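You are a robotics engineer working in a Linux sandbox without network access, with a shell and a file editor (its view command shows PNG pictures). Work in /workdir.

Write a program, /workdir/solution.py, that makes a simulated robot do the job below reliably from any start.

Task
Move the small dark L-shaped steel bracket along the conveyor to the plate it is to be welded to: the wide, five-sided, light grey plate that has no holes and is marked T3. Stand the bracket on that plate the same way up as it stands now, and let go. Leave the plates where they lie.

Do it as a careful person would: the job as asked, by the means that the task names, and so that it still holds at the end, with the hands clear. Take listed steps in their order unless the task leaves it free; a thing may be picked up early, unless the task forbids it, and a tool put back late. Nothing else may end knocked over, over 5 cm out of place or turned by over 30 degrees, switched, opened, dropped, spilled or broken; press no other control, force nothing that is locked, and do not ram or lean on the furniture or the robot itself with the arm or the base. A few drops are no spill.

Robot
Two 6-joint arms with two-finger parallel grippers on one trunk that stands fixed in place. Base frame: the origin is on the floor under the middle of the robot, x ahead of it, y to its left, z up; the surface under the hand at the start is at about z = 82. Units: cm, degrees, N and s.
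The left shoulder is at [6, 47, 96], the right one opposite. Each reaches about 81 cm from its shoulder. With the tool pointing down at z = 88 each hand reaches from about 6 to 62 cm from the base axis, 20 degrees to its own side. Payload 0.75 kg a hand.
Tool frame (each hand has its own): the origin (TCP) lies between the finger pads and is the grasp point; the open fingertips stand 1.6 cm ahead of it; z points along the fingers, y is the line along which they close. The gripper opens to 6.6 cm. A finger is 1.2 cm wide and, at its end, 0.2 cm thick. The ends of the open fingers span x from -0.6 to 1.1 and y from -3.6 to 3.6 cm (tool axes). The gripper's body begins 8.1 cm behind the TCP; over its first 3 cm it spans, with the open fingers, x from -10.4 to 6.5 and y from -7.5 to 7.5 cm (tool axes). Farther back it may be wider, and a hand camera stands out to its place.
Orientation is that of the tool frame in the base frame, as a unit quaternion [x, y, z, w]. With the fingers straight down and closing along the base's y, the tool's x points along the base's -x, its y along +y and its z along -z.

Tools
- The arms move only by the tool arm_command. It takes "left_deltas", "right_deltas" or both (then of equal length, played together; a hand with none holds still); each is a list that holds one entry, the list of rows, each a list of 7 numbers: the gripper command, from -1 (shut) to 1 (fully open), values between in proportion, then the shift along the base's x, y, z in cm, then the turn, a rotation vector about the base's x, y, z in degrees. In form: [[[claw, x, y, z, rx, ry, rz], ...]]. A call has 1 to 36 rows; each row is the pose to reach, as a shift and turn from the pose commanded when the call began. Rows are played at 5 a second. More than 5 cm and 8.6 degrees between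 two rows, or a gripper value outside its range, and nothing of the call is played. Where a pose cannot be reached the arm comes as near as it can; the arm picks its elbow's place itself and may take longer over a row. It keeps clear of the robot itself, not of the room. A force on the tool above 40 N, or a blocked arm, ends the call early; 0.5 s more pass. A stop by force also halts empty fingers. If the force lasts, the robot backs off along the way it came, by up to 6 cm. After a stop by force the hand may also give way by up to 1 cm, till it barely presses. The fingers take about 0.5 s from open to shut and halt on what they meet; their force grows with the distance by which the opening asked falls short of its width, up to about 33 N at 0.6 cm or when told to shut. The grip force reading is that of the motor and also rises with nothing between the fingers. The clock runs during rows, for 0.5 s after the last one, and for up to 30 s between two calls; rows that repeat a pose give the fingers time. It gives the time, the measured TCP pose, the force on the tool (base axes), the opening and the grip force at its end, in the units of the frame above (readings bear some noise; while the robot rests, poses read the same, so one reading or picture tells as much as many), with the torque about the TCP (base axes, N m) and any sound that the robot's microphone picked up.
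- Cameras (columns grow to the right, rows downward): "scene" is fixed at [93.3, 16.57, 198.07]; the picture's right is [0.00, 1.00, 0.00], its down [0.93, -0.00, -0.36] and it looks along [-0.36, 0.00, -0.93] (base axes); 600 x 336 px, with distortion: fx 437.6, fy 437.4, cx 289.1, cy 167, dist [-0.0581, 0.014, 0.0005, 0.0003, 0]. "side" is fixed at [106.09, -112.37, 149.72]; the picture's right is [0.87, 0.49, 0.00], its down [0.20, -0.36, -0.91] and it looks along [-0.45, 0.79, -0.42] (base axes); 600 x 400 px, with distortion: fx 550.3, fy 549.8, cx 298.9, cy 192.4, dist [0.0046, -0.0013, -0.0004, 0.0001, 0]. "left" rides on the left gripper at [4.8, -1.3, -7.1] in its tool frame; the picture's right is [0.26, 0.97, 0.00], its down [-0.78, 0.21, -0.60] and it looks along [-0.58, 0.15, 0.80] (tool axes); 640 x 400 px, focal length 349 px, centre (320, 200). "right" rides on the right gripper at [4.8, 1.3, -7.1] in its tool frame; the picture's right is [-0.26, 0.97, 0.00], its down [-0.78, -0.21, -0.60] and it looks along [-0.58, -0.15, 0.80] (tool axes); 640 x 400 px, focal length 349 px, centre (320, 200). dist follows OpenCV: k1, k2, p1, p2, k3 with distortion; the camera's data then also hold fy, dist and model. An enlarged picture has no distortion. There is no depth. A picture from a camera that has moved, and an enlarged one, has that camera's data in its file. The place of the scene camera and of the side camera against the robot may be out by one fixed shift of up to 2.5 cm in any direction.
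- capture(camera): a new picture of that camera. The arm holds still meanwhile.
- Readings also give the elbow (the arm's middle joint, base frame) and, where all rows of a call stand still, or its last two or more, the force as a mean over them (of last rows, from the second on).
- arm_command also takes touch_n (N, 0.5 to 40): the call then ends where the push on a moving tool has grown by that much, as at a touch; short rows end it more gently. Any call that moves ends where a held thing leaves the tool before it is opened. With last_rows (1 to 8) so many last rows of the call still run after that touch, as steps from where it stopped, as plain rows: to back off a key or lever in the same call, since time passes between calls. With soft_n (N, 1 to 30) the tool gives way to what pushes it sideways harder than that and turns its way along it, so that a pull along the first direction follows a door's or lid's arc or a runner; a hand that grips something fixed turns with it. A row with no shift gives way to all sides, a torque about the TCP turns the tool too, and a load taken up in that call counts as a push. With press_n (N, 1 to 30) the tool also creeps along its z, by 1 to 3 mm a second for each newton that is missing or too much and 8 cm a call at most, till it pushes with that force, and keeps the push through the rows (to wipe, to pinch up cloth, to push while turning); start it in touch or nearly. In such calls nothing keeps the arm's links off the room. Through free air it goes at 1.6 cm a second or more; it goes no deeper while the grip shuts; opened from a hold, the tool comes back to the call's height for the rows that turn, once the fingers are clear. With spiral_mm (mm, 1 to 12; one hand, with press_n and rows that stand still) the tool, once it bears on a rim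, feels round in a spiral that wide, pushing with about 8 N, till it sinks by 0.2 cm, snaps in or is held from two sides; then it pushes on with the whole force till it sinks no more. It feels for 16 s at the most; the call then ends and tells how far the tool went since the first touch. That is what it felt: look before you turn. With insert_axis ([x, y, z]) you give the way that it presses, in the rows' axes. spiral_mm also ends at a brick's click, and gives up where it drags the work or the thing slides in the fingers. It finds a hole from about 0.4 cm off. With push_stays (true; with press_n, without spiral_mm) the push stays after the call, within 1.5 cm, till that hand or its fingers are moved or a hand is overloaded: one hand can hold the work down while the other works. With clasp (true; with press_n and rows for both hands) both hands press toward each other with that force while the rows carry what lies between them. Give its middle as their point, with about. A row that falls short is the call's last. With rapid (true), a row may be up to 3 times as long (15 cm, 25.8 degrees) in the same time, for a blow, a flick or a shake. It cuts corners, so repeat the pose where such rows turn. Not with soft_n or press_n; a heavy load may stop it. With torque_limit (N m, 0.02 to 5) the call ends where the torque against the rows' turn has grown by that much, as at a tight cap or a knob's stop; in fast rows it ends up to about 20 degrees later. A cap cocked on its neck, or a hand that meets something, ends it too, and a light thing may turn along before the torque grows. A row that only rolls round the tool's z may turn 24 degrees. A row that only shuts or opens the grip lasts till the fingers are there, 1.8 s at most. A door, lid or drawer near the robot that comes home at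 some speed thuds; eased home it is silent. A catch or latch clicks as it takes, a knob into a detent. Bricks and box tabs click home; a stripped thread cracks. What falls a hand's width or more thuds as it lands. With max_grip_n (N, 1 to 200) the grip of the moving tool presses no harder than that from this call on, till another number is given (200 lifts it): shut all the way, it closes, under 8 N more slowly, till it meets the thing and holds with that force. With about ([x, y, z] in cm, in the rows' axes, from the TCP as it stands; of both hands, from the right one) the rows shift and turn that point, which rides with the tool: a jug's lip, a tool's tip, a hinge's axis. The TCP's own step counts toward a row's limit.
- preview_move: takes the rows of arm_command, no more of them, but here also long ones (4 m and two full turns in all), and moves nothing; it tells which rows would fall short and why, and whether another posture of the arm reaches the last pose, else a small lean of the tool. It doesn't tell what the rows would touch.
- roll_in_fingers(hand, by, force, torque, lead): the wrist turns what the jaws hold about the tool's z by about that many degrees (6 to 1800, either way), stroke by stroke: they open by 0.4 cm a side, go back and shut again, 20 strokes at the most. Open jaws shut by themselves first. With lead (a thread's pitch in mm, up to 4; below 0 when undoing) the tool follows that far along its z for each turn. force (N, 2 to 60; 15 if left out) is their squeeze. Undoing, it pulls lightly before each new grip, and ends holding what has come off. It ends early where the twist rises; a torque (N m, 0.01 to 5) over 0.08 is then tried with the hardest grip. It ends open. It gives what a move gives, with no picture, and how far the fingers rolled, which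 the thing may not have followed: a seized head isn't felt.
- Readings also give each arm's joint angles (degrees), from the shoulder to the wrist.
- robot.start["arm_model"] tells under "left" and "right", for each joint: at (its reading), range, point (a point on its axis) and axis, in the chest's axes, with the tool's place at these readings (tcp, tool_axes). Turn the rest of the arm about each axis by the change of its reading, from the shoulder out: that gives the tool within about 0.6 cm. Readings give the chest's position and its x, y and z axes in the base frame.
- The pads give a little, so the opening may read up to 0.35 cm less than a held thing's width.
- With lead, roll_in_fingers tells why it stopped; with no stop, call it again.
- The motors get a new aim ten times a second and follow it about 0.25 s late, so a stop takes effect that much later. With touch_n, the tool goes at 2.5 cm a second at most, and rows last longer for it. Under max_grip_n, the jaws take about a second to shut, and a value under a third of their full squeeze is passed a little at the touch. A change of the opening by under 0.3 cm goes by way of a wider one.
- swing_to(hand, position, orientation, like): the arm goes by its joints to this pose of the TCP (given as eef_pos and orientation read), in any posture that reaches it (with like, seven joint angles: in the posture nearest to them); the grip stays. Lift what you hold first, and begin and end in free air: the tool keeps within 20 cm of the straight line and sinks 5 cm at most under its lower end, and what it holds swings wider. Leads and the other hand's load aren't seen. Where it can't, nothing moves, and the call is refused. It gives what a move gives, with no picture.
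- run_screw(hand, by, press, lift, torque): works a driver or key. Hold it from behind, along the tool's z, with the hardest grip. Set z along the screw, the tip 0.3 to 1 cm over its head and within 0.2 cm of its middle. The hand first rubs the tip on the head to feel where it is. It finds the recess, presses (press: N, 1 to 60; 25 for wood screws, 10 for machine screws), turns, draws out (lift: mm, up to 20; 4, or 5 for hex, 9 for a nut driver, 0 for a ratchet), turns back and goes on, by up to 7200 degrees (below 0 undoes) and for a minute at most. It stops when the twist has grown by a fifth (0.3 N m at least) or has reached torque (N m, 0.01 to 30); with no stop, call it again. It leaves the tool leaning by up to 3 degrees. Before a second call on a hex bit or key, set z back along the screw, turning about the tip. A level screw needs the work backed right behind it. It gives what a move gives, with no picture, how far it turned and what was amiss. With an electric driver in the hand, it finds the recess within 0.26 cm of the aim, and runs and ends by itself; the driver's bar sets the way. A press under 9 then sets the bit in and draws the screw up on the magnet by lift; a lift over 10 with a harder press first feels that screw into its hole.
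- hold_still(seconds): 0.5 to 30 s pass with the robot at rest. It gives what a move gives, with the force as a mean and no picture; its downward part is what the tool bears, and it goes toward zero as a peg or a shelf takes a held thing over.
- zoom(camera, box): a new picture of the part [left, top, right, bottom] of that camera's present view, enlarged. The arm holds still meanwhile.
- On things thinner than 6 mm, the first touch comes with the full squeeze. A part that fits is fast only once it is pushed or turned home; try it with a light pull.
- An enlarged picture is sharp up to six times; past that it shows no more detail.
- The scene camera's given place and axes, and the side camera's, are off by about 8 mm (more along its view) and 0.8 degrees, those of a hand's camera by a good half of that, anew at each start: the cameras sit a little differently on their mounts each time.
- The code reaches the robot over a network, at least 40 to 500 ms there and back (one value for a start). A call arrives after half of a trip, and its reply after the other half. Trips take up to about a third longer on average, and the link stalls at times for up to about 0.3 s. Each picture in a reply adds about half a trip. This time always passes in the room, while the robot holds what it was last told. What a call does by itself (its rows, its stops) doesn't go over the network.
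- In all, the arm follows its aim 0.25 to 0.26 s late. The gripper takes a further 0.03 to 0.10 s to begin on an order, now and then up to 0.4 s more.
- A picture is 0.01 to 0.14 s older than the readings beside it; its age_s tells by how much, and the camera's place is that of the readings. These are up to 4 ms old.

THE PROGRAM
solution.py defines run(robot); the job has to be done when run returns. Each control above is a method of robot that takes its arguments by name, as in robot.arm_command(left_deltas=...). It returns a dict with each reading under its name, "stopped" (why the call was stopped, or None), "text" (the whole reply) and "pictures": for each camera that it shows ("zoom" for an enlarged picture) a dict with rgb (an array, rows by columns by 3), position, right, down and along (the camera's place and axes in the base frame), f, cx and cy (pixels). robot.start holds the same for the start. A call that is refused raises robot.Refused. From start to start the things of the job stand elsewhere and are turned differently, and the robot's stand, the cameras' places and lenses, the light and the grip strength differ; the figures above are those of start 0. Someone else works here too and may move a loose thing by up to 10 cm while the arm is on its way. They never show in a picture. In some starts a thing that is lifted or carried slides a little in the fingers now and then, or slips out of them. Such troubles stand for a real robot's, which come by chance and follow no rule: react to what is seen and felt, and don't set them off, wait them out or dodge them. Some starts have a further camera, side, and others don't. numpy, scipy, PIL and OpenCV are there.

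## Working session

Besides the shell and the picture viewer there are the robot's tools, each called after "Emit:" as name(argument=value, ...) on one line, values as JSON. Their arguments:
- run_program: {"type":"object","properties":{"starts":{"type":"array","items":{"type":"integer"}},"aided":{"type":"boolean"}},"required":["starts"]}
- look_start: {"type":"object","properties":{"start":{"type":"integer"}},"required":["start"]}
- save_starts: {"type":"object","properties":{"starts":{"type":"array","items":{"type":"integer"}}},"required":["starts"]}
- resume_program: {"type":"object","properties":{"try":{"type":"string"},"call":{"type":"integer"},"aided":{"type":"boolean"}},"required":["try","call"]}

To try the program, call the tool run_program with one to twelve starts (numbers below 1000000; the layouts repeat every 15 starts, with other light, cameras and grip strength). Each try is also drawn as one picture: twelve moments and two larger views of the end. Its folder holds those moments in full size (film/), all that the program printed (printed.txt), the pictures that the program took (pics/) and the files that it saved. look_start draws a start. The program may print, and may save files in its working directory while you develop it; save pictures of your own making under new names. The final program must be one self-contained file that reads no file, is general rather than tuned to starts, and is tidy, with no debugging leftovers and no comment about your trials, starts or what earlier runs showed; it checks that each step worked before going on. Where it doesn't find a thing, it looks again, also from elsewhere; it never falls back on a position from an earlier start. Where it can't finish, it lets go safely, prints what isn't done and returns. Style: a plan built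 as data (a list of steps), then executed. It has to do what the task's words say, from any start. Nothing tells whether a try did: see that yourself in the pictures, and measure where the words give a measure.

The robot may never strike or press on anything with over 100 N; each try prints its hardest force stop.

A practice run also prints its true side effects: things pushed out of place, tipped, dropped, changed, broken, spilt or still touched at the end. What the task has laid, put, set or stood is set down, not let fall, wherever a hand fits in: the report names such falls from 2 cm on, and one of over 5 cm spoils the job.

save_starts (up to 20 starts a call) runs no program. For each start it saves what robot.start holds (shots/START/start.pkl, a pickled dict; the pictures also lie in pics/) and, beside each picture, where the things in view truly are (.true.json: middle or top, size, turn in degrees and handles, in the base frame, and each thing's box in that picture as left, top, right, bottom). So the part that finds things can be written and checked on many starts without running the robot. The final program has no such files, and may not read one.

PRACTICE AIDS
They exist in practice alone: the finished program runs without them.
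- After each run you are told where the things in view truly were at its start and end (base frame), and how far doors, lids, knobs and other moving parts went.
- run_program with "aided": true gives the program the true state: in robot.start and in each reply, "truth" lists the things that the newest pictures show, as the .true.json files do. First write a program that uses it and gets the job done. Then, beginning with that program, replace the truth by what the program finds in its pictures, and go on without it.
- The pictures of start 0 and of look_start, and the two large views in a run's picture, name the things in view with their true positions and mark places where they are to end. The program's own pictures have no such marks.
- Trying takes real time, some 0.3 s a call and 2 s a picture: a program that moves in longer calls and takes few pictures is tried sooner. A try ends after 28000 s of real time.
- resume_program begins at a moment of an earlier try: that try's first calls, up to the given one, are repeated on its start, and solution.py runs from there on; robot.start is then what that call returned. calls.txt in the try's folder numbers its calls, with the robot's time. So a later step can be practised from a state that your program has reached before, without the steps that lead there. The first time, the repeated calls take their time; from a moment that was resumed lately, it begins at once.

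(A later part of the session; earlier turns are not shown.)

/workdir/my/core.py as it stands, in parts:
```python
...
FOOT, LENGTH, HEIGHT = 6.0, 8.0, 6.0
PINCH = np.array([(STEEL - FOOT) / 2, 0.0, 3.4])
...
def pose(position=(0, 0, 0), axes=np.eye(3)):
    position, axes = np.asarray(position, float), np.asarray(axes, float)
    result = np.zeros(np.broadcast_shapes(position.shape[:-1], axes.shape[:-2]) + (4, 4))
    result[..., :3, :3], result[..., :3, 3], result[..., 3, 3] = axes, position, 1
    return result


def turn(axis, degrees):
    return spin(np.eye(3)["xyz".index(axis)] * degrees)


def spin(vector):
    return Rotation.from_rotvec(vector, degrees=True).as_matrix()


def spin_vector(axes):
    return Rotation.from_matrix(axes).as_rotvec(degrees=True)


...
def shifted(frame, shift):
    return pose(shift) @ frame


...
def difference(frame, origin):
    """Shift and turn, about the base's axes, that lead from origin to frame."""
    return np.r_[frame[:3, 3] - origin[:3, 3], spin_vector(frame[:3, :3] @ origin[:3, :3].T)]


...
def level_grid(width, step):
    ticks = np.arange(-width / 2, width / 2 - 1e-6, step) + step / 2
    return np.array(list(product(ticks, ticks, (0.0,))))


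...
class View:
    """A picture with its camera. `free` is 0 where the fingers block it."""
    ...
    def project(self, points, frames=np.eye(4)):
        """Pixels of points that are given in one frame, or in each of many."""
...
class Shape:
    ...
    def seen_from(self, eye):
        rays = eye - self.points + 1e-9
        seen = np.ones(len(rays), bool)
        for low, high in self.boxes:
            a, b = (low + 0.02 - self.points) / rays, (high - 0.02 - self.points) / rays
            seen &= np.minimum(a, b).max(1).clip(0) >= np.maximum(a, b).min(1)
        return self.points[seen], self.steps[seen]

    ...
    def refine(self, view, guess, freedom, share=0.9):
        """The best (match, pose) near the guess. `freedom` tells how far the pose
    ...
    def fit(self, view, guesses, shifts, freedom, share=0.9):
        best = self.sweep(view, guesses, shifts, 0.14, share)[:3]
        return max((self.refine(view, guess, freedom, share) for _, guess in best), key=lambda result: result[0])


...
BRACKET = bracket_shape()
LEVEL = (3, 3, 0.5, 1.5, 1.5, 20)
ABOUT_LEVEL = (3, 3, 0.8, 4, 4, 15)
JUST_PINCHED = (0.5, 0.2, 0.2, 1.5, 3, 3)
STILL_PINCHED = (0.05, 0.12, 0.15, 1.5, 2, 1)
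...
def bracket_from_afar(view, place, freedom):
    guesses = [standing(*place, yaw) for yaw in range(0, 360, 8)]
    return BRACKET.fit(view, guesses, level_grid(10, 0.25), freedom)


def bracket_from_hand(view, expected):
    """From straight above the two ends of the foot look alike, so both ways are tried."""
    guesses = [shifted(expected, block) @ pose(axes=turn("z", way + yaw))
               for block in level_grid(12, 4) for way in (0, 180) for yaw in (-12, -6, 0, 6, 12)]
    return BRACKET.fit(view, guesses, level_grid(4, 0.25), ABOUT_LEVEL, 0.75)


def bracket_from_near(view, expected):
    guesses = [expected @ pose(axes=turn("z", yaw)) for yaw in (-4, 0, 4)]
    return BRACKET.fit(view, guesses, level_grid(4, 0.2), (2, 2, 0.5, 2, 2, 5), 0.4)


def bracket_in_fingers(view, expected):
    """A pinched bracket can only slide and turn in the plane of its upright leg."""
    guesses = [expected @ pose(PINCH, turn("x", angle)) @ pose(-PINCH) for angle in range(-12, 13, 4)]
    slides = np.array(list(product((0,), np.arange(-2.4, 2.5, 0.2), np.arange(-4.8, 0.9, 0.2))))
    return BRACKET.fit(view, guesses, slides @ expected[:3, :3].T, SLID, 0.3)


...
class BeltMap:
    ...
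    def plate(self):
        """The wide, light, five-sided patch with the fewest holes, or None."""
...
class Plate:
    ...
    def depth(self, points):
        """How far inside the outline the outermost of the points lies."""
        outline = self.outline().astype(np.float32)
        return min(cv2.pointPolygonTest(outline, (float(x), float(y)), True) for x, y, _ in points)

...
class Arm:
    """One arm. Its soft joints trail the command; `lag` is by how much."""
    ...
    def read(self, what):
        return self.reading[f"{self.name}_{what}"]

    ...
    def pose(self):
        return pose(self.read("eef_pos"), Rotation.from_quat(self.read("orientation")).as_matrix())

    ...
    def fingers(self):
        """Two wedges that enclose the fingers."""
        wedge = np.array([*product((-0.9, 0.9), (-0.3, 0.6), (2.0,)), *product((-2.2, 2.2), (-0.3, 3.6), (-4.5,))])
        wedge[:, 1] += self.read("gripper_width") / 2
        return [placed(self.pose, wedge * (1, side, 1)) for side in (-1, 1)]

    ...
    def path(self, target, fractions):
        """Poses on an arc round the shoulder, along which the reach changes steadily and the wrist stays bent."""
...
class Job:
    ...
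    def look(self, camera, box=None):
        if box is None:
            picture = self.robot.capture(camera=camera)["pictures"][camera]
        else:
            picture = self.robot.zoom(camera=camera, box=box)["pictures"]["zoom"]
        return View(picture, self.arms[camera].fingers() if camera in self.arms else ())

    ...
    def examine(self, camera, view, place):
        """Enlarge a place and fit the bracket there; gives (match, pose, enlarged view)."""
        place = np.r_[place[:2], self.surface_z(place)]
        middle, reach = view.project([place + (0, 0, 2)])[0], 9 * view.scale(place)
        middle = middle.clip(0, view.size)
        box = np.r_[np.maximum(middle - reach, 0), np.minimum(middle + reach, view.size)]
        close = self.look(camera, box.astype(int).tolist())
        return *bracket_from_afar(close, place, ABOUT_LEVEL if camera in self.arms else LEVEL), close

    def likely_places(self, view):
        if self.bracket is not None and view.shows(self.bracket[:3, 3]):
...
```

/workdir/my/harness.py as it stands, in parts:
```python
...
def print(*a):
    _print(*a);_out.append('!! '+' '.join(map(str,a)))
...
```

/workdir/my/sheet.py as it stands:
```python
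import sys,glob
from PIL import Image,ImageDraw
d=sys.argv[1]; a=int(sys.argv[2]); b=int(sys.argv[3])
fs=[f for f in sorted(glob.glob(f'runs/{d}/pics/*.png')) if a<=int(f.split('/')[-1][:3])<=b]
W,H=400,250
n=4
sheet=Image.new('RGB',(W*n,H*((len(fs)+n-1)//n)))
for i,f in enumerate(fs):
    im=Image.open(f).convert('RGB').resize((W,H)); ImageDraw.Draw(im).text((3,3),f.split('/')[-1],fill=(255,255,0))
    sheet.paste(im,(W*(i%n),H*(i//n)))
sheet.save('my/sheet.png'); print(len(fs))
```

```bash
cd /workdir && export OMP_NUM_THREADS=1 OPENBLAS_NUM_THREADS=1 && cat > my/chk.py <<'E'
import sys,glob,json,pickle
sys.path.insert(0,'my')
import numpy as np, core as c
from PIL import Image
def load(f):
    j=json.load(open(f[:-4]+'.json')); j['rgb']=np.array(Image.open(f).convert('RGB')); return j
def centre_place(v,z):
    R=v.from_base[:3,:3]; d=R.T@np.array([(v.size[0]/2-v.centre[0])/v.focal[0],(v.size[1]/2-v.centre[1])/v.focal[1],1])
    p=v.eye+d*(84-v.eye[2])/d[2]; p[2]=z; return p
if __name__=='__main__':
  for d,ns in (('022_start30014',range(145,156)),('019_start107',range(120,130))):
    for n in ns:
        f=glob.glob(f'runs/{d}/pics/{n:03d}_zoom.png')
        if not f: continue
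        v=c.View(load(f[0]))
        out=[]
        for fr in (c.LEVEL,c.ABOUT_LEVEL):
            s,p=c.bracket_from_afar(v,centre_place(v,82),fr)
            out.append((round(float(s),2),np.round(p[:3,3],1).tolist(),round(float(np.degrees(np.arccos(p[2,2]))),1)))
        print(d,n,out)
E
python3 my/chk.py; python3 my/sheet.py 022_start30014 134 147; cp my/sheet.png my/sheet_a.png; python3 my/sheet.py 023_start777008 7 32
```

```text
022_start30014 145 [(0.42, [43.9, -2.9, 81.6], 1.0), (0.43, [43.2, -3.1, 82.2], 6.0)]
022_start30014 146 [(0.56, [45.9, -48.8, 82.0], 3.0), (0.64, [45.8, -48.9, 82.1], 7.7)]
022_start30014 147 [(0.84, [47.9, -2.9, 81.7], 2.1), (0.96, [48.0, -2.9, 81.8], 8.2)]
022_start30014 148 [(0.57, [75.9, -39.8, 81.8], 0.8), (0.63, [75.9, -39.9, 81.4], 3.8)]
022_start30014 149 [(0.51, [76.7, 60.0, 82.1], 1.1), (0.51, [76.7, 60.0, 82.0], 1.4)]
022_start30014 150 [(0.42, [65.4, 51.9, 82.2], 1.0), (0.56, [65.4, 52.9, 82.1], 5.4)]
022_start30014 151 [(0.47, [72.3, 14.0, 81.6], 1.6), (0.59, [72.5, 14.2, 81.2], 7.1)]
022_start30014 152 [(0.43, [71.8, -24.7, 82.1], 1.2), (0.49, [71.5, -26.4, 82.5], 3.9)]
022_start30014 153 [(0.5, [58.6, -34.8, 81.9], 3.6), (0.53, [58.4, -42.9, 82.2], 4.2)]
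022_start30014 154 [(0.45, [71.6, 25.1, 82.1], 0.8), (0.6, [72.6, 25.6, 81.3], 9.1)]
022_start30014 155 [(0.83, [47.9, -2.9, 81.8], 1.9), (0.82, [48.3, -3.0, 81.3], 5.0)]
019_start107 129 [(0.46, [50.0, -8.5, 82.2], 1.4), (0.46, [50.4, -7.3, 82.4], 4.3)]
7
9
```

View /workdir/my/sheet_a.png

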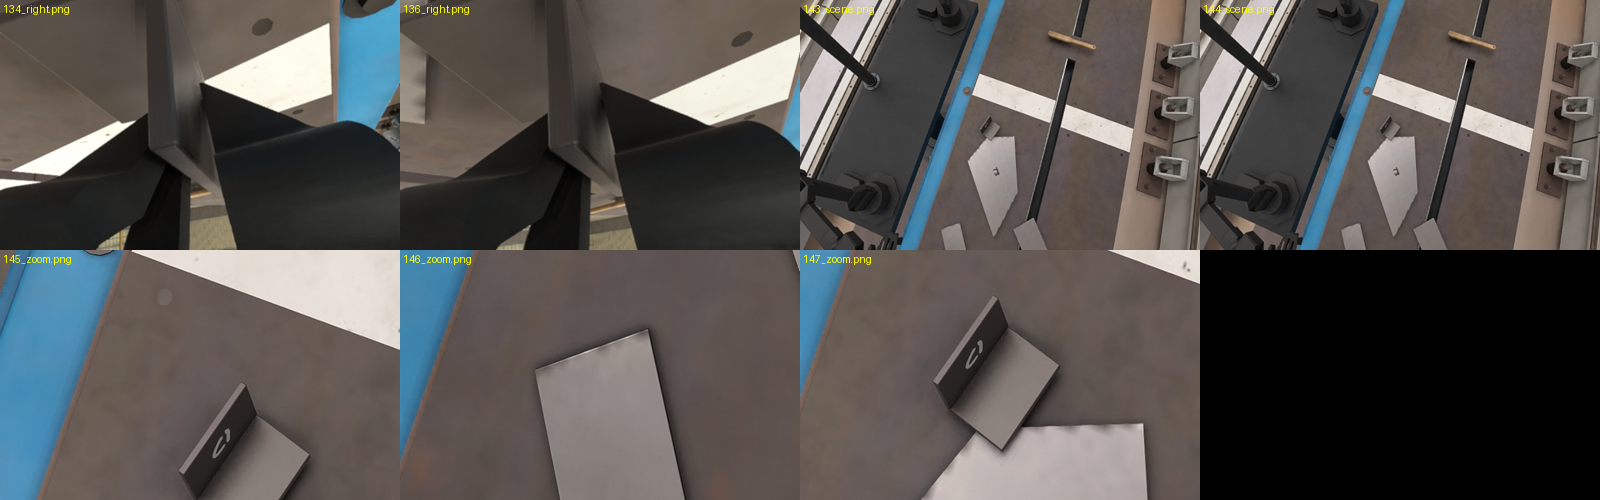

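View /workdir/my/sheet.png

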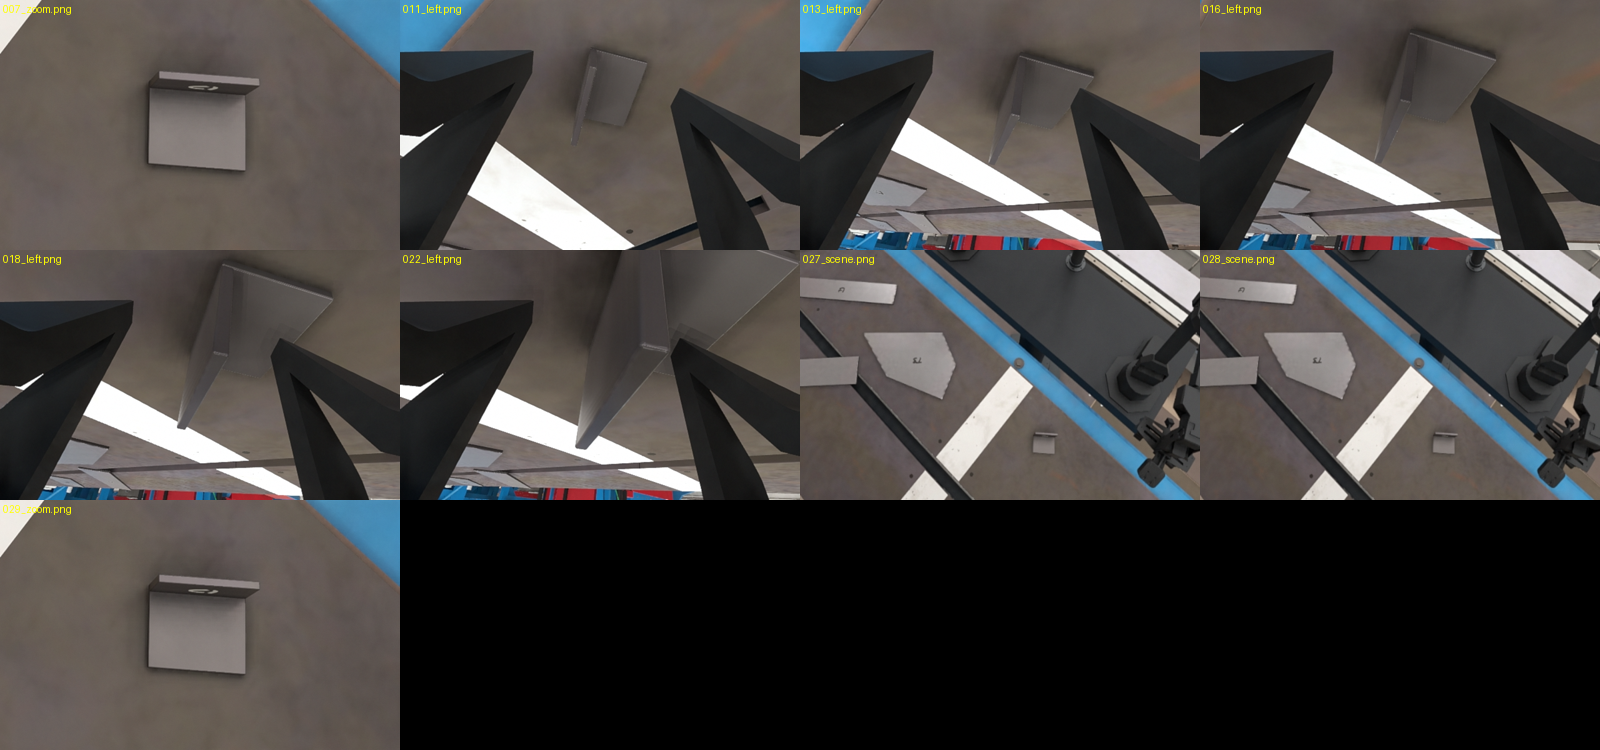

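```bash
cd /workdir && export OMP_NUM_THREADS=1 OPENBLAS_NUM_THREADS=1 && cat > my/chk2.py <<'E'
import sys,glob,json,pickle
sys.path.insert(0,'my')
import numpy as np, core as c, cv2
from chk import load,centre_place
from PIL import Image
np.set_printoptions(suppress=True,precision=1,linewidth=200)
st=pickle.load(open(glob.glob('shots/*/start.pkl')[0],'rb'))
class R: start=st
arm=c.Arm(R,'left')
ims=[]
for d,z,ns in (('023_start777008',7,(11,13,16,18,22)),('020_start113',7,(11,14,16,19,22))):
    v=c.View(load(f'runs/{d}/pics/{z:03d}_zoom.png'))
    s,b=c.bracket_from_afar(v,centre_place(v,82),c.LEVEL)
    print(d,'scene',b[:3,3],c.spin_vector(b[:3,:3]))
    for k,n in enumerate(ns):
        pic=load(f'runs/{d}/pics/{n:03d}_left.png')
        tool=np.linalg.inv(c.View(pic).from_base)@np.linalg.inv(arm.camera)
        from scipy.spatial.transform import Rotation
        arm.reading=dict(st); arm.reading['left_eef_pos']=tool[:3,3]; arm.reading['left_orientation']=Rotation.from_matrix(tool[:3,:3]).as_quat()
        v=c.View(pic,arm.fingers())
        s,b=(c.bracket_from_hand if k==0 else c.bracket_from_near)(v,b)
        rel=np.linalg.inv(b)@arm.pose
        print(n,round(float(s),2),'bracket',b[:3,3],c.spin_vector(b[:3,:3]),'tool',arm.pose[:3,3],c.spin_vector(arm.pose[:3,:3]@c.POINTING_DOWN),'rel',rel[:3,3])
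        im=pic['rgb'].copy()
        for p in v.project(c.BRACKET.points,b): cv2.circle(im,(int(p[0]),int(p[1])),2,(0,255,0),-1)
        if k>=3: ims.append(im)
Image.fromarray(np.vstack([np.hstack(ims[:2]),np.hstack(ims[2:])])).save('my/sheet.png')
E
python3 my/chk2.py
```

```text
023_start777008 scene [43.1 33.1 81.8] [ 0.4  1.  38.6]
11 0.85 bracket [45.2 32.5 81.7] [-5.1  0.5 39.4] tool [39.7 36.  96.8] [ -1.9   0.8 -51. ] rel [-2.6  5.  15.4]
13 0.74 bracket [45.9 34.  82.3] [-3.4 -0.3 41.5] tool [37.9 37.4 90.8] [-14.4 -20.5 -49.2] rel [-3.9  7.4  8.9]
16 0.79 bracket [45.8 34.  82.2] [-3.4 -0.  41.4] tool [40.  36.2 89.7] [-12.3 -21.1 -47.3] rel [-3.   5.1  7.7]
18 0.77 bracket [45.7 34.  82.2] [-4.2 -0.9 41. ] tool [41.5 34.3 87.6] [-12.5 -20.8 -47.8] rel [-3.   2.6  5.6]
22 0.68 bracket [44.2 35.5 82. ] [-5.7 -1.6 40.2] tool [43.5 32.3 85.5] [-11.1 -22.7 -48. ] rel [-2.7 -2.3  3.3]
020_start113 scene [45.  32.3 81.4] [-0.1  0.2 37.5]
11 0.85 bracket [44.8 32.7 82.7] [-4.9  0.4 38.8] tool [41.6 35.4 96.3] [ -1.9   0.2 -52.1] rel [-1.2  3.1 13.8]
14 0.74 bracket [45.3 34.3 83.3] [-3.9 -0.6 40.8] tool [37.8 37.8 92. ] [-14.4 -20.5 -49.8] rel [-3.5  7.   9.1]
16 0.8 bracket [45.2 34.4 83. ] [-3.3 -0.8 40.5] tool [39.8 36.7 90.6] [-13.2 -23.3 -48.3] rel [-2.6  4.8  7.8]
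19 0.79 bracket [45.3 34.2 82.8] [-3.  -0.6 41. ] tool [41.2 34.9 88.6] [-12.  -21.4 -48.4] rel [-2.7  2.9  5.9]
22 0.81 bracket [45.  34.5 82.7] [-2.9 -0.9 40.5] tool [43.1 32.9 86.3] [-11.  -23.5 -48.8] rel [-2.5 -0.2  3.6]
```

View /workdir/my/sheet.png

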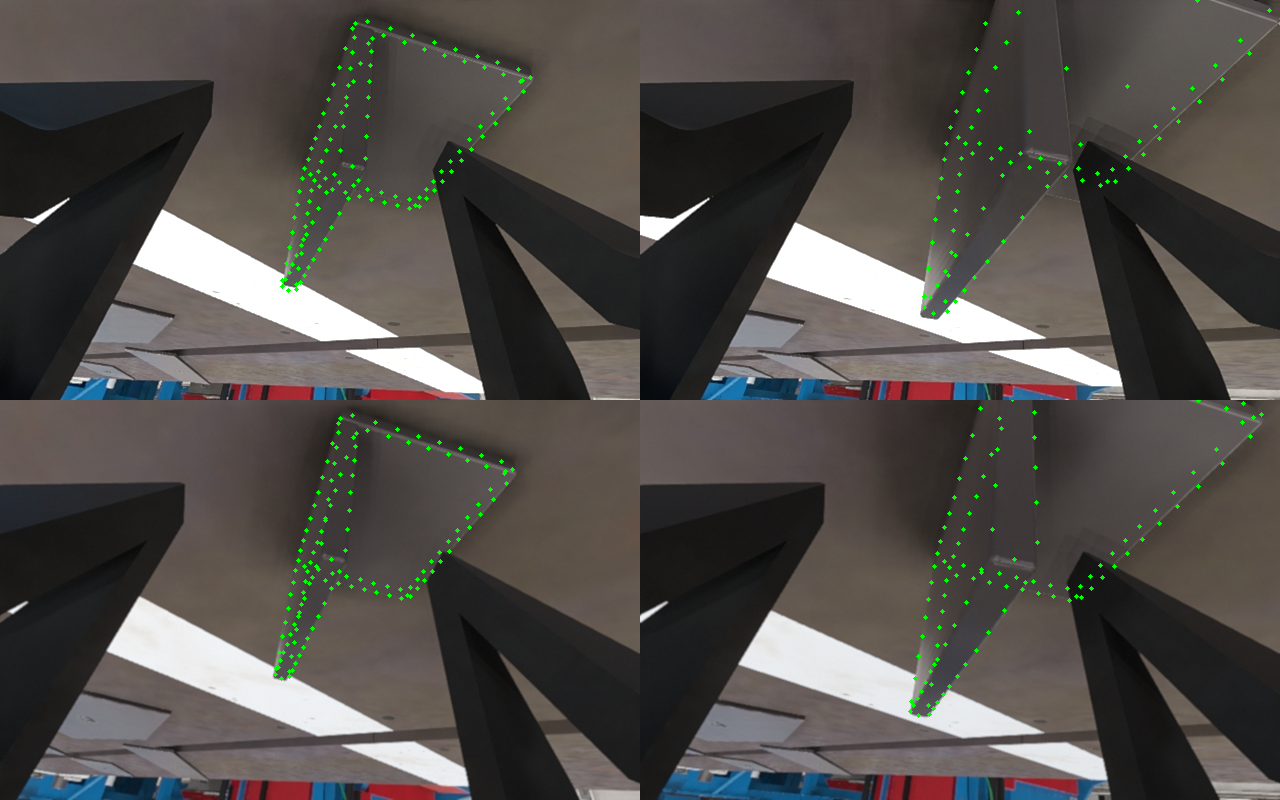

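```bash
cd /workdir && export OMP_NUM_THREADS=1 OPENBLAS_NUM_THREADS=1 && nproc && cat > my/chk3.py <<'E'
import sys,glob,json,pickle,os
sys.path.insert(0,'my')
import numpy as np, core as c, cv2
cv2.setNumThreads(1)
from chk import load,centre_place
from scipy.spatial.transform import Rotation
from multiprocessing import Pool
np.set_printoptions(suppress=True,precision=1,linewidth=200)
st=pickle.load(open(glob.glob('shots/*/start.pkl')[0],'rb'))
class R: start=st
arms={n:c.Arm(R,n) for n in ('left','right')}
def handview(f):
    name=f[:-4].split('_')[-1]; arm=arms[name]; pic=load(f)
    tool=np.linalg.inv(c.View(pic).from_base)@np.linalg.inv(arm.camera)
    arm.reading=dict(st); arm.reading[name+'_eef_pos']=tool[:3,3]; arm.reading[name+'_orientation']=Rotation.from_matrix(tool[:3,:3]).as_quat()
    return c.View(pic,arm.fingers())
def seqs():
    for d in sorted(glob.glob('runs/0*_start*')):
        if int(d[5:8])<19: continue
        fs=[f for f in sorted(glob.glob(d+'/pics/*.png')) if not f.split('/')[-1].startswith('000')]
        kind=[f[:-4].split('_')[-1] for f in fs]
        for i in range(len(fs)-5):
            if kind[i]=='zoom' and all(k in('left','right') for k in kind[i+1:i+6]): yield fs[i:i+6]
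F=(2,2,0.5,2,2,5)
def work(fs):
    v=c.View(load(fs[0])); s,b=c.bracket_from_afar(v,centre_place(v,82),c.LEVEL)
    if s<0.79: return None
    s,b=c.bracket_from_hand(handview(fs[1]),b)
    out=[]
    for f in fs[2:]:
        v=handview(f)
        guesses=[b@c.pose(axes=c.turn('z',y)) for y in (-4,0,4)]
        wide=c.bracket_from_near(v,b)
        near=c.BRACKET.refine(v,b,F,0.4)
        rel=lambda p:(np.linalg.inv(b)@p@np.r_[c.PINCH,1])[:3]-c.PINCH
        out.append((float(wide[0]),rel(wide[1]),float(near[0]),rel(near[1])))
        b=wide[1] if wide[0]>near[0]+0.05 else near[1]
    return fs[1],out
if __name__=='__main__':
    with Pool(os.cpu_count()) as p: res=[r for r in p.map(work,list(seqs())) if r]
    pickle.dump(res,open('my/chk3.pkl','wb'))
    print(len(res))
    for f,out in res:
        for k,(ws,wr,ns,nr) in enumerate(out):
            if np.linalg.norm(wr-nr)>0.5 and (k>0 or ws-ns<0.12): print(f[5:],k,'wide',round(ws,2),wr,'near',round(ns,2),nr)
    for k in range(4):
        print(k,'score pct',np.percentile([o[k][0] for _,o in res],[0,2,10,50]).round(2)*100,'jump',np.percentile([np.linalg.norm(o[k][1]) for _,o in res],[50,90,98,100]))
E
time python3 my/chk3.py
```

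```text
1
151
019_start104/pics/055_right.png 2 wide 0.76 [-0.1 -0.2  0.1] near 0.7 [ 0.3  0.3 -0. ]
021_start30001/pics/106_right.png 2 wide 0.72 [-0.1 -0.2  0.1] near 0.67 [ 0.5  0.5 -0.2]
021_start30001/pics/106_right.png 3 wide 0.78 [-0.6 -0.7  0.1] near 0.73 [ 0.3 -0.8  0.3]
021_start30011/pics/120_right.png 3 wide 0.55 [ 0.2 -0.2 -0.4] near 0.42 [ 0.   0.3 -0.5]
023_start777011/pics/054_left.png 3 wide 0.96 [-0.1 -0.5  0.2] near 0.85 [ 0.2 -0.3 -0.2]
0 score pct [66. 73. 80. 89.] jump [0.5 1.4 2.2 2.9]
1 score pct [70. 75. 80. 89.] jump [0.2 0.4 0.4 0.7]
2 score pct [69. 72. 76. 85.] jump [0.2 0.4 0.5 0.8]
3 score pct [55. 71. 76. 84.] jump [0.2 0.4 0.6 0.9]
real	1m13.004s
user	2m13.526s
sys	0m4.136s
```

```bash
cd /workdir && for d in 023_start777006 021_start30011; do echo $d; ls runs/$d/pics/*.png | xargs -n1 basename | sed 's/.png//; s/_scene/S/; s/_zoom/Z/; s/_left/l/; s/_right/r/; s/_side/D/' | tr '\n' ' '; echo; done; python3 my/sheet.py 023_start777006 20 45;  cp my/sheet.png my/sheet_a.png; python3 my/sheet.py 021_start30011 120 133; python3 -c "
from PIL import Image
a=Image.open('my/sheet_a.png');b=Image.open('my/sheet.png')
s=Image.new('RGB',(a.width,a.height+b.height));s.paste(a,(0,0));s.paste(b,(0,a.height));s.save('my/sheet.png')"
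```

```text
023_start777006
000l 000r 000S 000D 004S 005S 006S 007Z 011l 013l 016l 018l 022l 024l 028l 030l 032l 035l 037l 039l 042l 062S 063S 064Z 065Z 069r 071r 074r 076r 080r 082r 086r 088r 090r 093r 095r 097r 098S 112S 113S 114Z 
021_start30011
000l 000r 000S 000D 004S 005S 006S 007Z 011l 014l 016l 018l 022l 024l 028l 030l 033l 035l 047S 048S 049Z 050Z 054l 056l 059l 061l 063l 066l 069l 072l 074l 076l 079l 080S 094S 095S 096Z 100r 104S 105S 106Z 110r 114S 115S 116Z 120r 122r 124r 126r 130r 132r 135r 138r 140r 142r 144r 146r 149r 150S 163S 164S 165Z 
9
6
```

View /workdir/my/sheet.png

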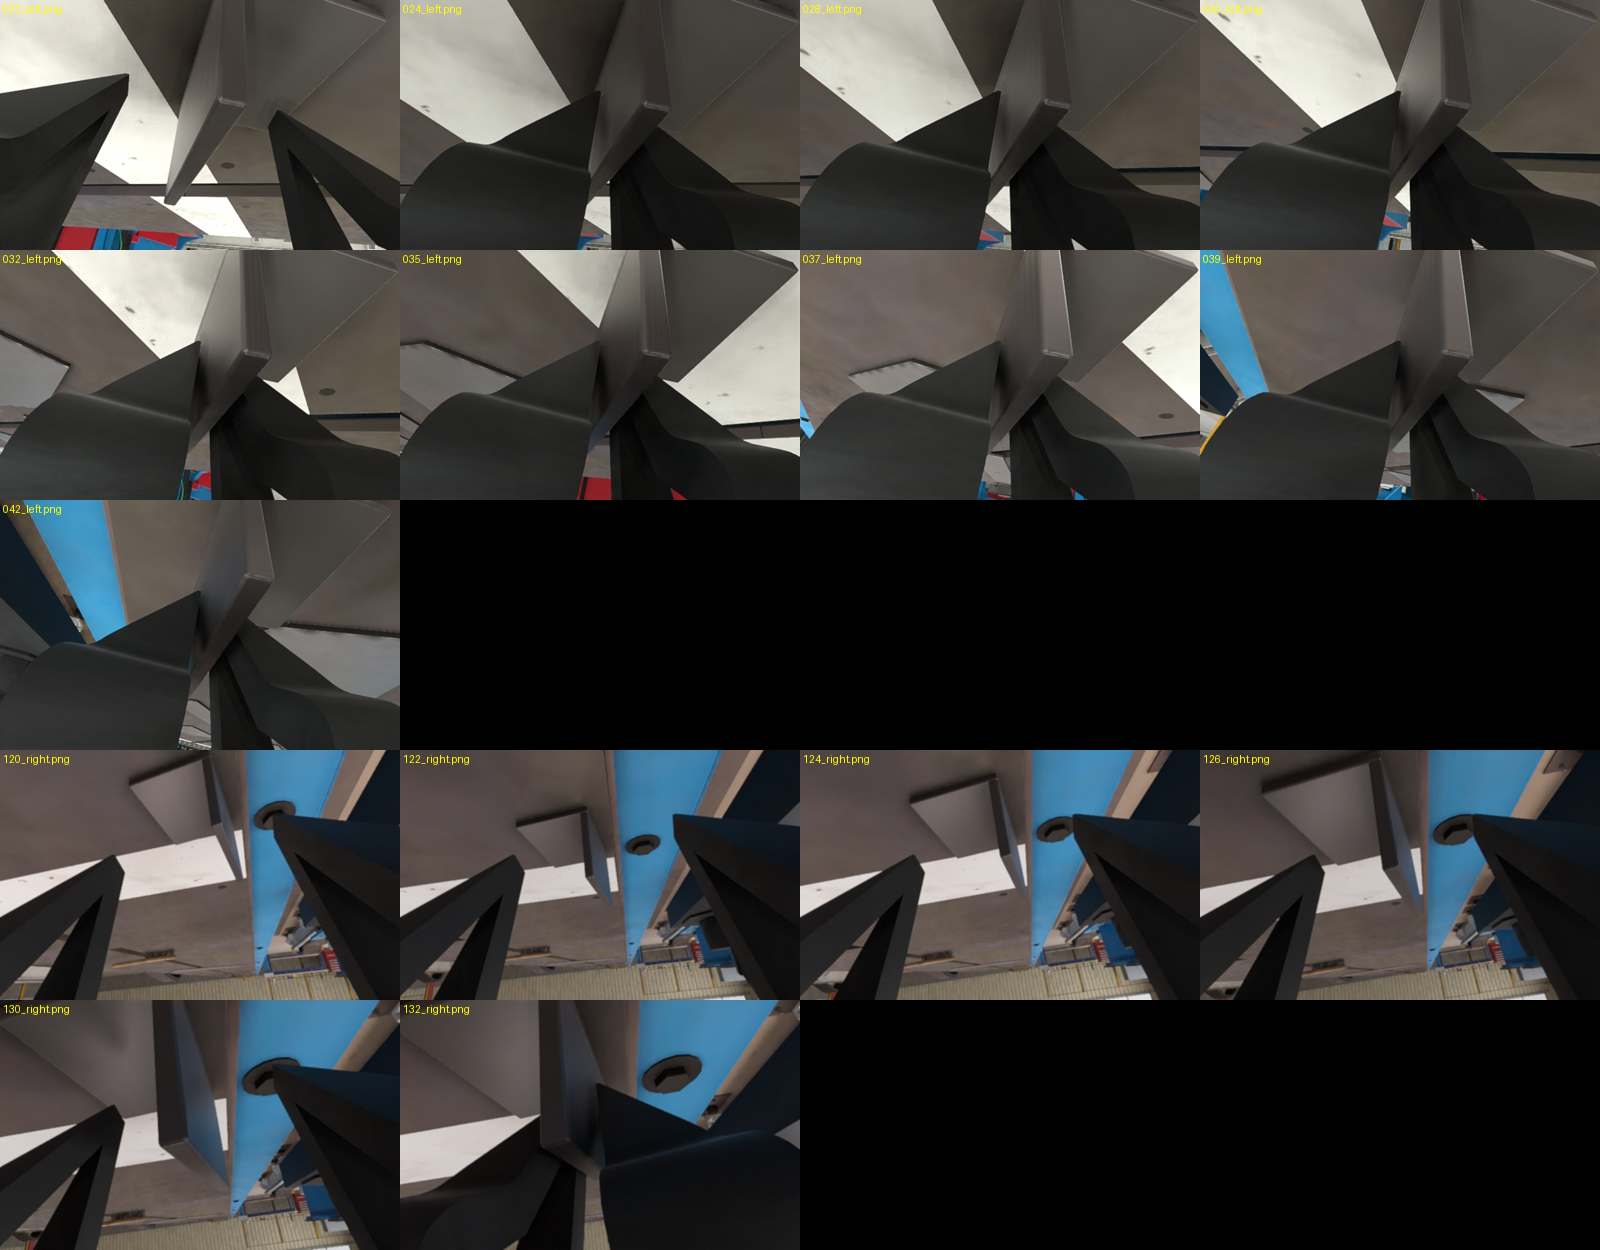

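```bash
cd /workdir && export OMP_NUM_THREADS=1 OPENBLAS_NUM_THREADS=1 && cp my/core.py my/core_v6_60of60.py && python3 - <<'E'
s=open('my/core.py').read()
old='''def bracket_from_near(view, expected):
    guesses = [expected @ pose(axes=turn("z", yaw)) for yaw in (-4, 0, 4)]
    return BRACKET.fit(view, guesses, level_grid(4, 0.2), (2, 2, 0.5, 2, 2, 5), 0.4)
'''
new='''def bracket_from_near(view, expected):
    """Seen end on, it fits almost as well further along its length, so the expected place is favoured."""
    guesses = [expected @ pose(axes=turn("z", yaw)) for yaw in (-4, 0, 4)]
    stayed, moved = (BRACKET.fit(view, guesses, level_grid(width, 0.2), SEEN_BEFORE, 0.4) for width in (1.4, 4))
    return moved if moved[0] > stayed[0] + 0.04 else stayed
'''
assert old in s; s=s.replace(old,new)
s=s.replace("JUST_PINCHED = (","SEEN_BEFORE = (2, 2, 0.5, 2, 2, 5)\nJUST_PINCHED = (",1)
old='''        close = self.look(camera, box.astype(int).tolist())
        return *bracket_from_afar(close, place, ABOUT_LEVEL if camera in self.arms else LEVEL), close
'''
new='''        close = self.look(camera, box.astype(int).tolist())
        on_edge = abs(self.plate.depth([place])) < FOOT
        return *bracket_from_afar(close, place, ABOUT_LEVEL if on_edge or camera in self.arms else LEVEL), close
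'''
assert old in s; s=s.replace(old,new)
open('my/core.py','w').write(s)
print([len(l) for l in s.splitlines() if len(l)>120])
E
python3 my/chk2.py | cut -c1-60; sed -i 's/b=wide\[1\] if wide\[0\]>near\[0\]+0.05 else near\[1\]/b=wide[1]/' my/chk3.py; python3 my/chk3.py
```

```text
[]
023_start777008 scene [43.1 33.1 81.8] [ 0.4  1.  38.6]
11 0.85 bracket [45.2 32.5 81.7] [-5.1  0.5 39.4] tool [39.7
13 0.74 bracket [45.9 34.  82.3] [-3.4 -0.4 41.5] tool [37.9
16 0.79 bracket [45.8 34.  82.2] [-3.4 -0.1 41.4] tool [40. 
18 0.77 bracket [45.7 34.  82.2] [-4.2 -0.9 41. ] tool [41.5
22 0.85 bracket [45.5 34.3 81.9] [-2.3 -0.3 41. ] tool [43.5
020_start113 scene [45.  32.3 81.4] [-0.1  0.2 37.5]
11 0.85 bracket [44.8 32.7 82.7] [-4.9  0.4 38.8] tool [41.6
14 0.74 bracket [45.3 34.3 83.4] [-4.5 -0.8 40.5] tool [37.8
16 0.79 bracket [45.2 34.4 83.1] [-3.4 -0.8 40.5] tool [39.8
19 0.79 bracket [45.3 34.2 82.8] [-3.  -0.6 40.9] tool [41.2
22 0.81 bracket [45.  34.5 82.7] [-2.9 -1.  40.5] tool [43.1
151
019_start104/pics/055_right.png 2 wide 0.76 [-0.1 -0.2  0.1] near 0.7 [ 0.3  0.4 -0.1]
021_start30001/pics/106_right.png 2 wide 0.72 [-0.1 -0.2  0.1] near 0.67 [ 0.5  0.5 -0.2]
023_start777011/pics/054_left.png 3 wide 0.96 [-0.1 -0.6  0.2] near 0.85 [ 0.2 -0.4 -0.2]
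0 score pct [66. 73. 80. 89.] jump [0.5 1.5 2.2 2.9]
1 score pct [70. 75. 80. 89.] jump [0.2 0.3 0.4 0.7]
2 score pct [69. 72. 76. 85.] jump [0.2 0.4 0.5 0.8]
3 score pct [55. 71. 76. 84.] jump [0.2 0.4 0.6 0.8]
```

```bash
cd /workdir && export OMP_NUM_THREADS=1 OPENBLAS_NUM_THREADS=1 && cat > my/chk4.py <<'E'
from chk3 import *
from PIL import Image
d='runs/021_start30011/pics/'
v=c.View(load(d+'116_zoom.png')); s,b=c.bracket_from_afar(v,centre_place(v,82),c.LEVEL); print(s,b[:3,3],c.spin_vector(b[:3,:3]))
ims=[]
for k,n in enumerate((120,122,124,126,130)):
    v=handview(d+f'{n}_right.png')
    s,b=(c.bracket_from_hand if k==0 else c.bracket_from_near)(v,b); print(n,round(float(s),2),b[:3,3],c.spin_vector(b[:3,:3]))
    if k>=3:
        im=v.rgb.astype(np.uint8).copy()
        eye=np.linalg.solve(b,np.r_[v.eye,1])[:3]
        for p in v.project(c.BRACKET.seen_from(eye)[0],b): cv2.circle(im,(int(p[0]),int(p[1])),2,(0,255,0),-1)
        ims.append(im)
Image.fromarray(np.hstack(ims)).save('my/sheet.png')
E
PYTHONPATH=my python3 my/chk4.py
```

```text
Traceback (most recent call last):
  File "/workdir/my/chk4.py", line 1, in <module>
    from chk3 import *
  File "/workdir/my/chk3.py", line 3, in <module>
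    import numpy as np, core as c, cv2
  File "/workdir/my/core.py", line 14, in <module>
    import cv2
ModuleNotFoundError: No module named 'cv2'
```

View /workdir/my/sheet.png

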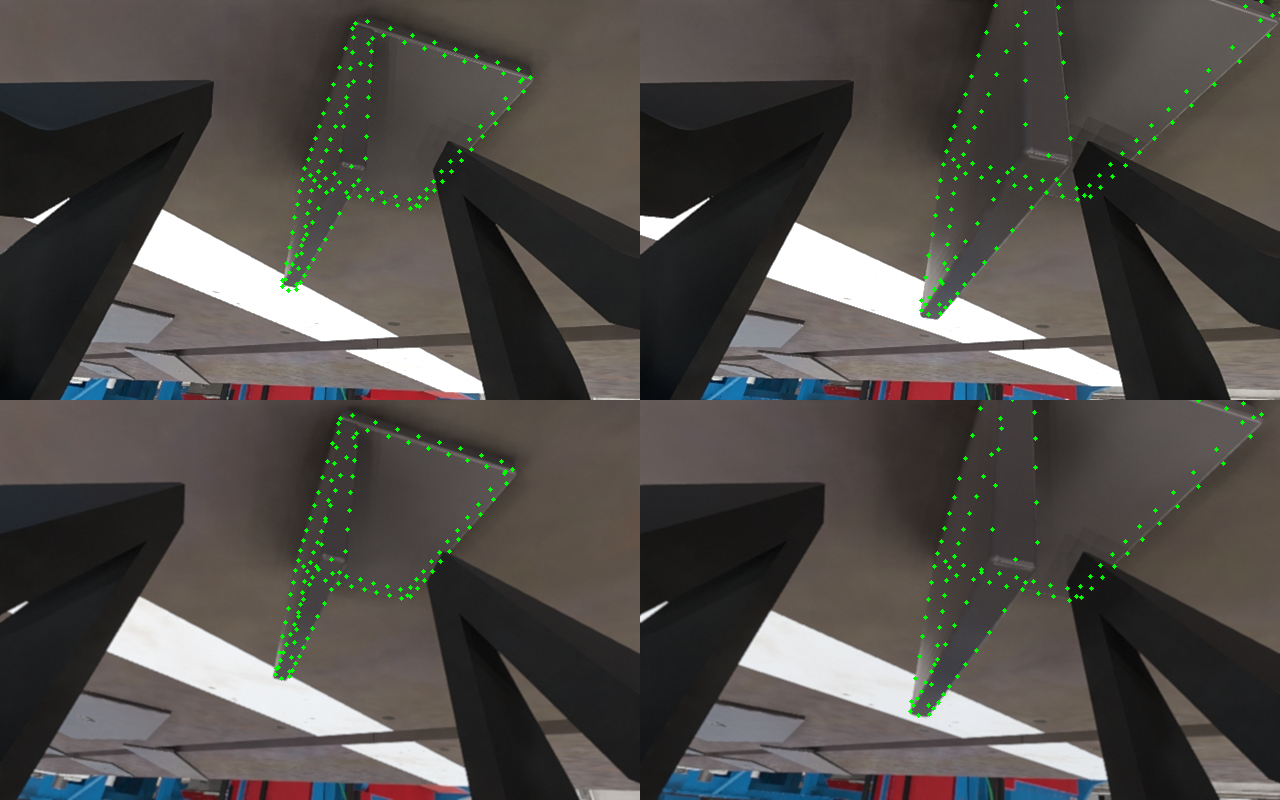

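```bash
cd /workdir && export OMP_NUM_THREADS=1 OPENBLAS_NUM_THREADS=1 && python3 my/chk4.py && cp my/core.py solution.py
```

```text
0.9499202077285694 [37.  10.  81.7] [0.4 1.8 4.7]
120 0.78 [36.7  6.1 83.9] [ 2.4 -2.3 -5.2]
122 0.66 [38.1  6.3 83.5] [  2.2  -4.1 -11.1]
124 0.75 [37.9  6.6 83.4] [ 3.4 -6.3 -9.7]
126 0.72 [37.2  6.1 83.3] [ 2.9 -3.9 -6.4]
130 0.55 [37.3  6.2 82.8] [ 3.8 -2.  -3.4]
```

View /workdir/my/sheet.png

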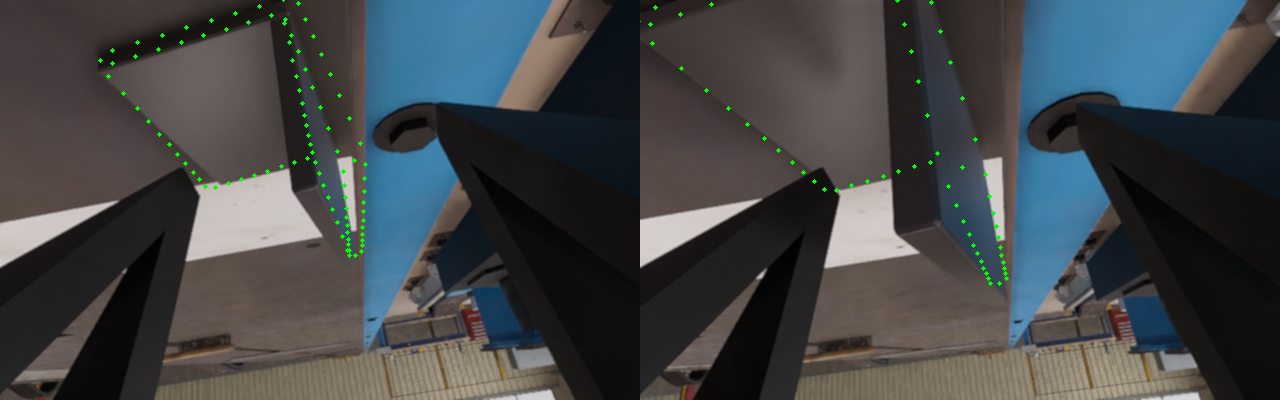

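```bash
cd /workdir && export OMP_NUM_THREADS=1 OPENBLAS_NUM_THREADS=1 && cat > my/chk5.py <<'E'
from chk3 import *
import time
from itertools import product
def tilted(v,b,share):
    g=[b@c.pose(c.PINCH,c.spin(t))@c.pose(-c.PINCH) for t in product((-5,0,5),repeat=3)]
    sh=np.array(list(product(np.arange(-1.5,1.6,0.25),np.arange(-1.5,1.6,0.25),(-1,0,1))))
    return c.BRACKET.fit(v,g,sh,c.ABOUT_LEVEL,share)
def work(fs):
    v=c.View(load(fs[0])); s,b0=c.bracket_from_afar(v,centre_place(v,82),c.LEVEL)
    if s<0.79: return None
    v=handview(fs[1])
    t=time.process_time(); s,b=c.bracket_from_hand(v,b0); t1=time.process_time()
    s2,b2=tilted(v,b,0.75); t2=time.process_time()
    s3,b3=c.BRACKET.refine(v,b,c.ABOUT_LEVEL,0.75)
    return fs[1],b0,s,b,s2,b2,s3,b3,t1-t,t2-t1
if __name__=='__main__':
    with Pool(2) as p: res=[r for r in p.map(work,list(seqs())) if r]
    pickle.dump(res,open('my/chk5.pkl','wb'))
    for f,b0,s,b,s2,b2,s3,b3,t1,t2 in res:
        if s2>s+0.03 or np.linalg.norm(c.difference(b2,b)[3:])>3: print(f[5:],round(float(s),2),c.difference(b,b0),'| tilt',round(float(s2),2),c.difference(b2,b0),'| again',round(float(s3),2))
    print(len(res),np.mean([r[-2] for r in res]),np.mean([r[-1] for r in res]))
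    print('score',np.percentile([r[2] for r in res],[0,2,10,50])*100,np.percentile([r[4] for r in res],[0,2,10,50])*100)
E
time python3 my/chk5.py
```

```text
019_start101/pics/127_right.png 0.82 [-1.5  1.8  2.   2.3  1.7 -6.3] | tilt 0.86 [-1.6  1.4  2.5  4.2  3.9 -5.2] | again 0.86
021_start30011/pics/120_right.png 0.78 [ -0.3  -3.9   2.2   2.1  -4.  -10. ] | tilt 0.93 [-0.3 -3.7  1.9  2.7  3.2 -4.6] | again 0.78
151 0.13142569798013257 0.07642401074172175
score [73.8 78.3 82.8 90.9] [73.8 78.3 83.2 91. ]
real	0m34.613s
user	1m5.204s
sys	0m0.447s
```

```bash
cd /workdir && export OMP_NUM_THREADS=1 OPENBLAS_NUM_THREADS=1 && python3 - <<'E'
s=open('my/core.py').read()
old=s[s.index("def bracket_from_hand"):s.index("def bracket_in_fingers")]
new='''def preferred(likely, other):
    """Of two fits, the likely one unless the other matches clearly better."""
    return other if other[0] > likely[0] + 0.04 else likely


def bracket_from_hand(view, expected):
    """From straight above the two ends of the foot look alike, so both ways are tried.
    Then some tilts are tried, since the hand may be several degrees askew."""
    guesses = [shifted(expected, block) @ pose(axes=turn("z", way + yaw))
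               for block in level_grid(12, 4) for way in (0, 180) for yaw in (-12, -6, 0, 6, 12)]
    level = BRACKET.fit(view, guesses, level_grid(4, 0.25), ABOUT_LEVEL, 0.75)
    guesses = [level[1] @ pose(PINCH, spin(tilt)) @ pose(-PINCH) for tilt in product((-5, 0, 5), repeat=3)]
    return preferred(level, BRACKET.fit(view, guesses, level_grid(3.25, 0.25), ABOUT_LEVEL, 0.75))


def bracket_from_near(view, expected):
    """Seen end on, it fits almost as well further along its length, so the expected place is favoured."""
    guesses = [expected @ pose(axes=turn("z", yaw)) for yaw in (-4, 0, 4)]
    stayed, moved = (BRACKET.fit(view, guesses, level_grid(width, 0.2), SEEN_BEFORE, 0.4) for width in (1.4, 4))
    return preferred(stayed, moved)


'''
s=s.replace(old,new)
open('my/core.py','w').write(s)
print([len(l) for l in s.splitlines() if len(l)>120])
E
python3 my/chk4.py; python3 my/chk3.py; cp my/core.py solution.py
```

```text
[]
0.9499202077285694 [37.  10.  81.7] [0.4 1.8 4.7]
120 0.93 [36.7  6.4 83.6] [3.3 4.9 0.2]
122 0.91 [37.6  6.2 83.7] [ 3.2  4.  -0.2]
124 0.92 [37.2  6.3 83.7] [3.1 4.4 0.6]
126 0.89 [37.1  6.  83.4] [3.  4.3 0.5]
130 0.83 [37.   6.  83.3] [3.2 4.5 0.2]
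151
019_start104/pics/055_right.png 2 wide 0.76 [-0.1 -0.2  0.1] near 0.7 [ 0.3  0.4 -0.1]
021_start30001/pics/106_right.png 2 wide 0.72 [-0.1 -0.2  0.1] near 0.67 [ 0.5  0.5 -0.2]
023_start777011/pics/054_left.png 3 wide 0.96 [-0.1 -0.6  0.2] near 0.85 [ 0.2 -0.4 -0.2]
0 score pct [71. 74. 80. 89.] jump [0.5 1.4 2.2 2.9]
1 score pct [70. 75. 80. 89.] jump [0.2 0.3 0.4 0.7]
2 score pct [69. 73. 77. 85.] jump [0.2 0.4 0.5 0.8]
3 score pct [66. 73. 77. 84.] jump [0.2 0.4 0.6 0.8]
```

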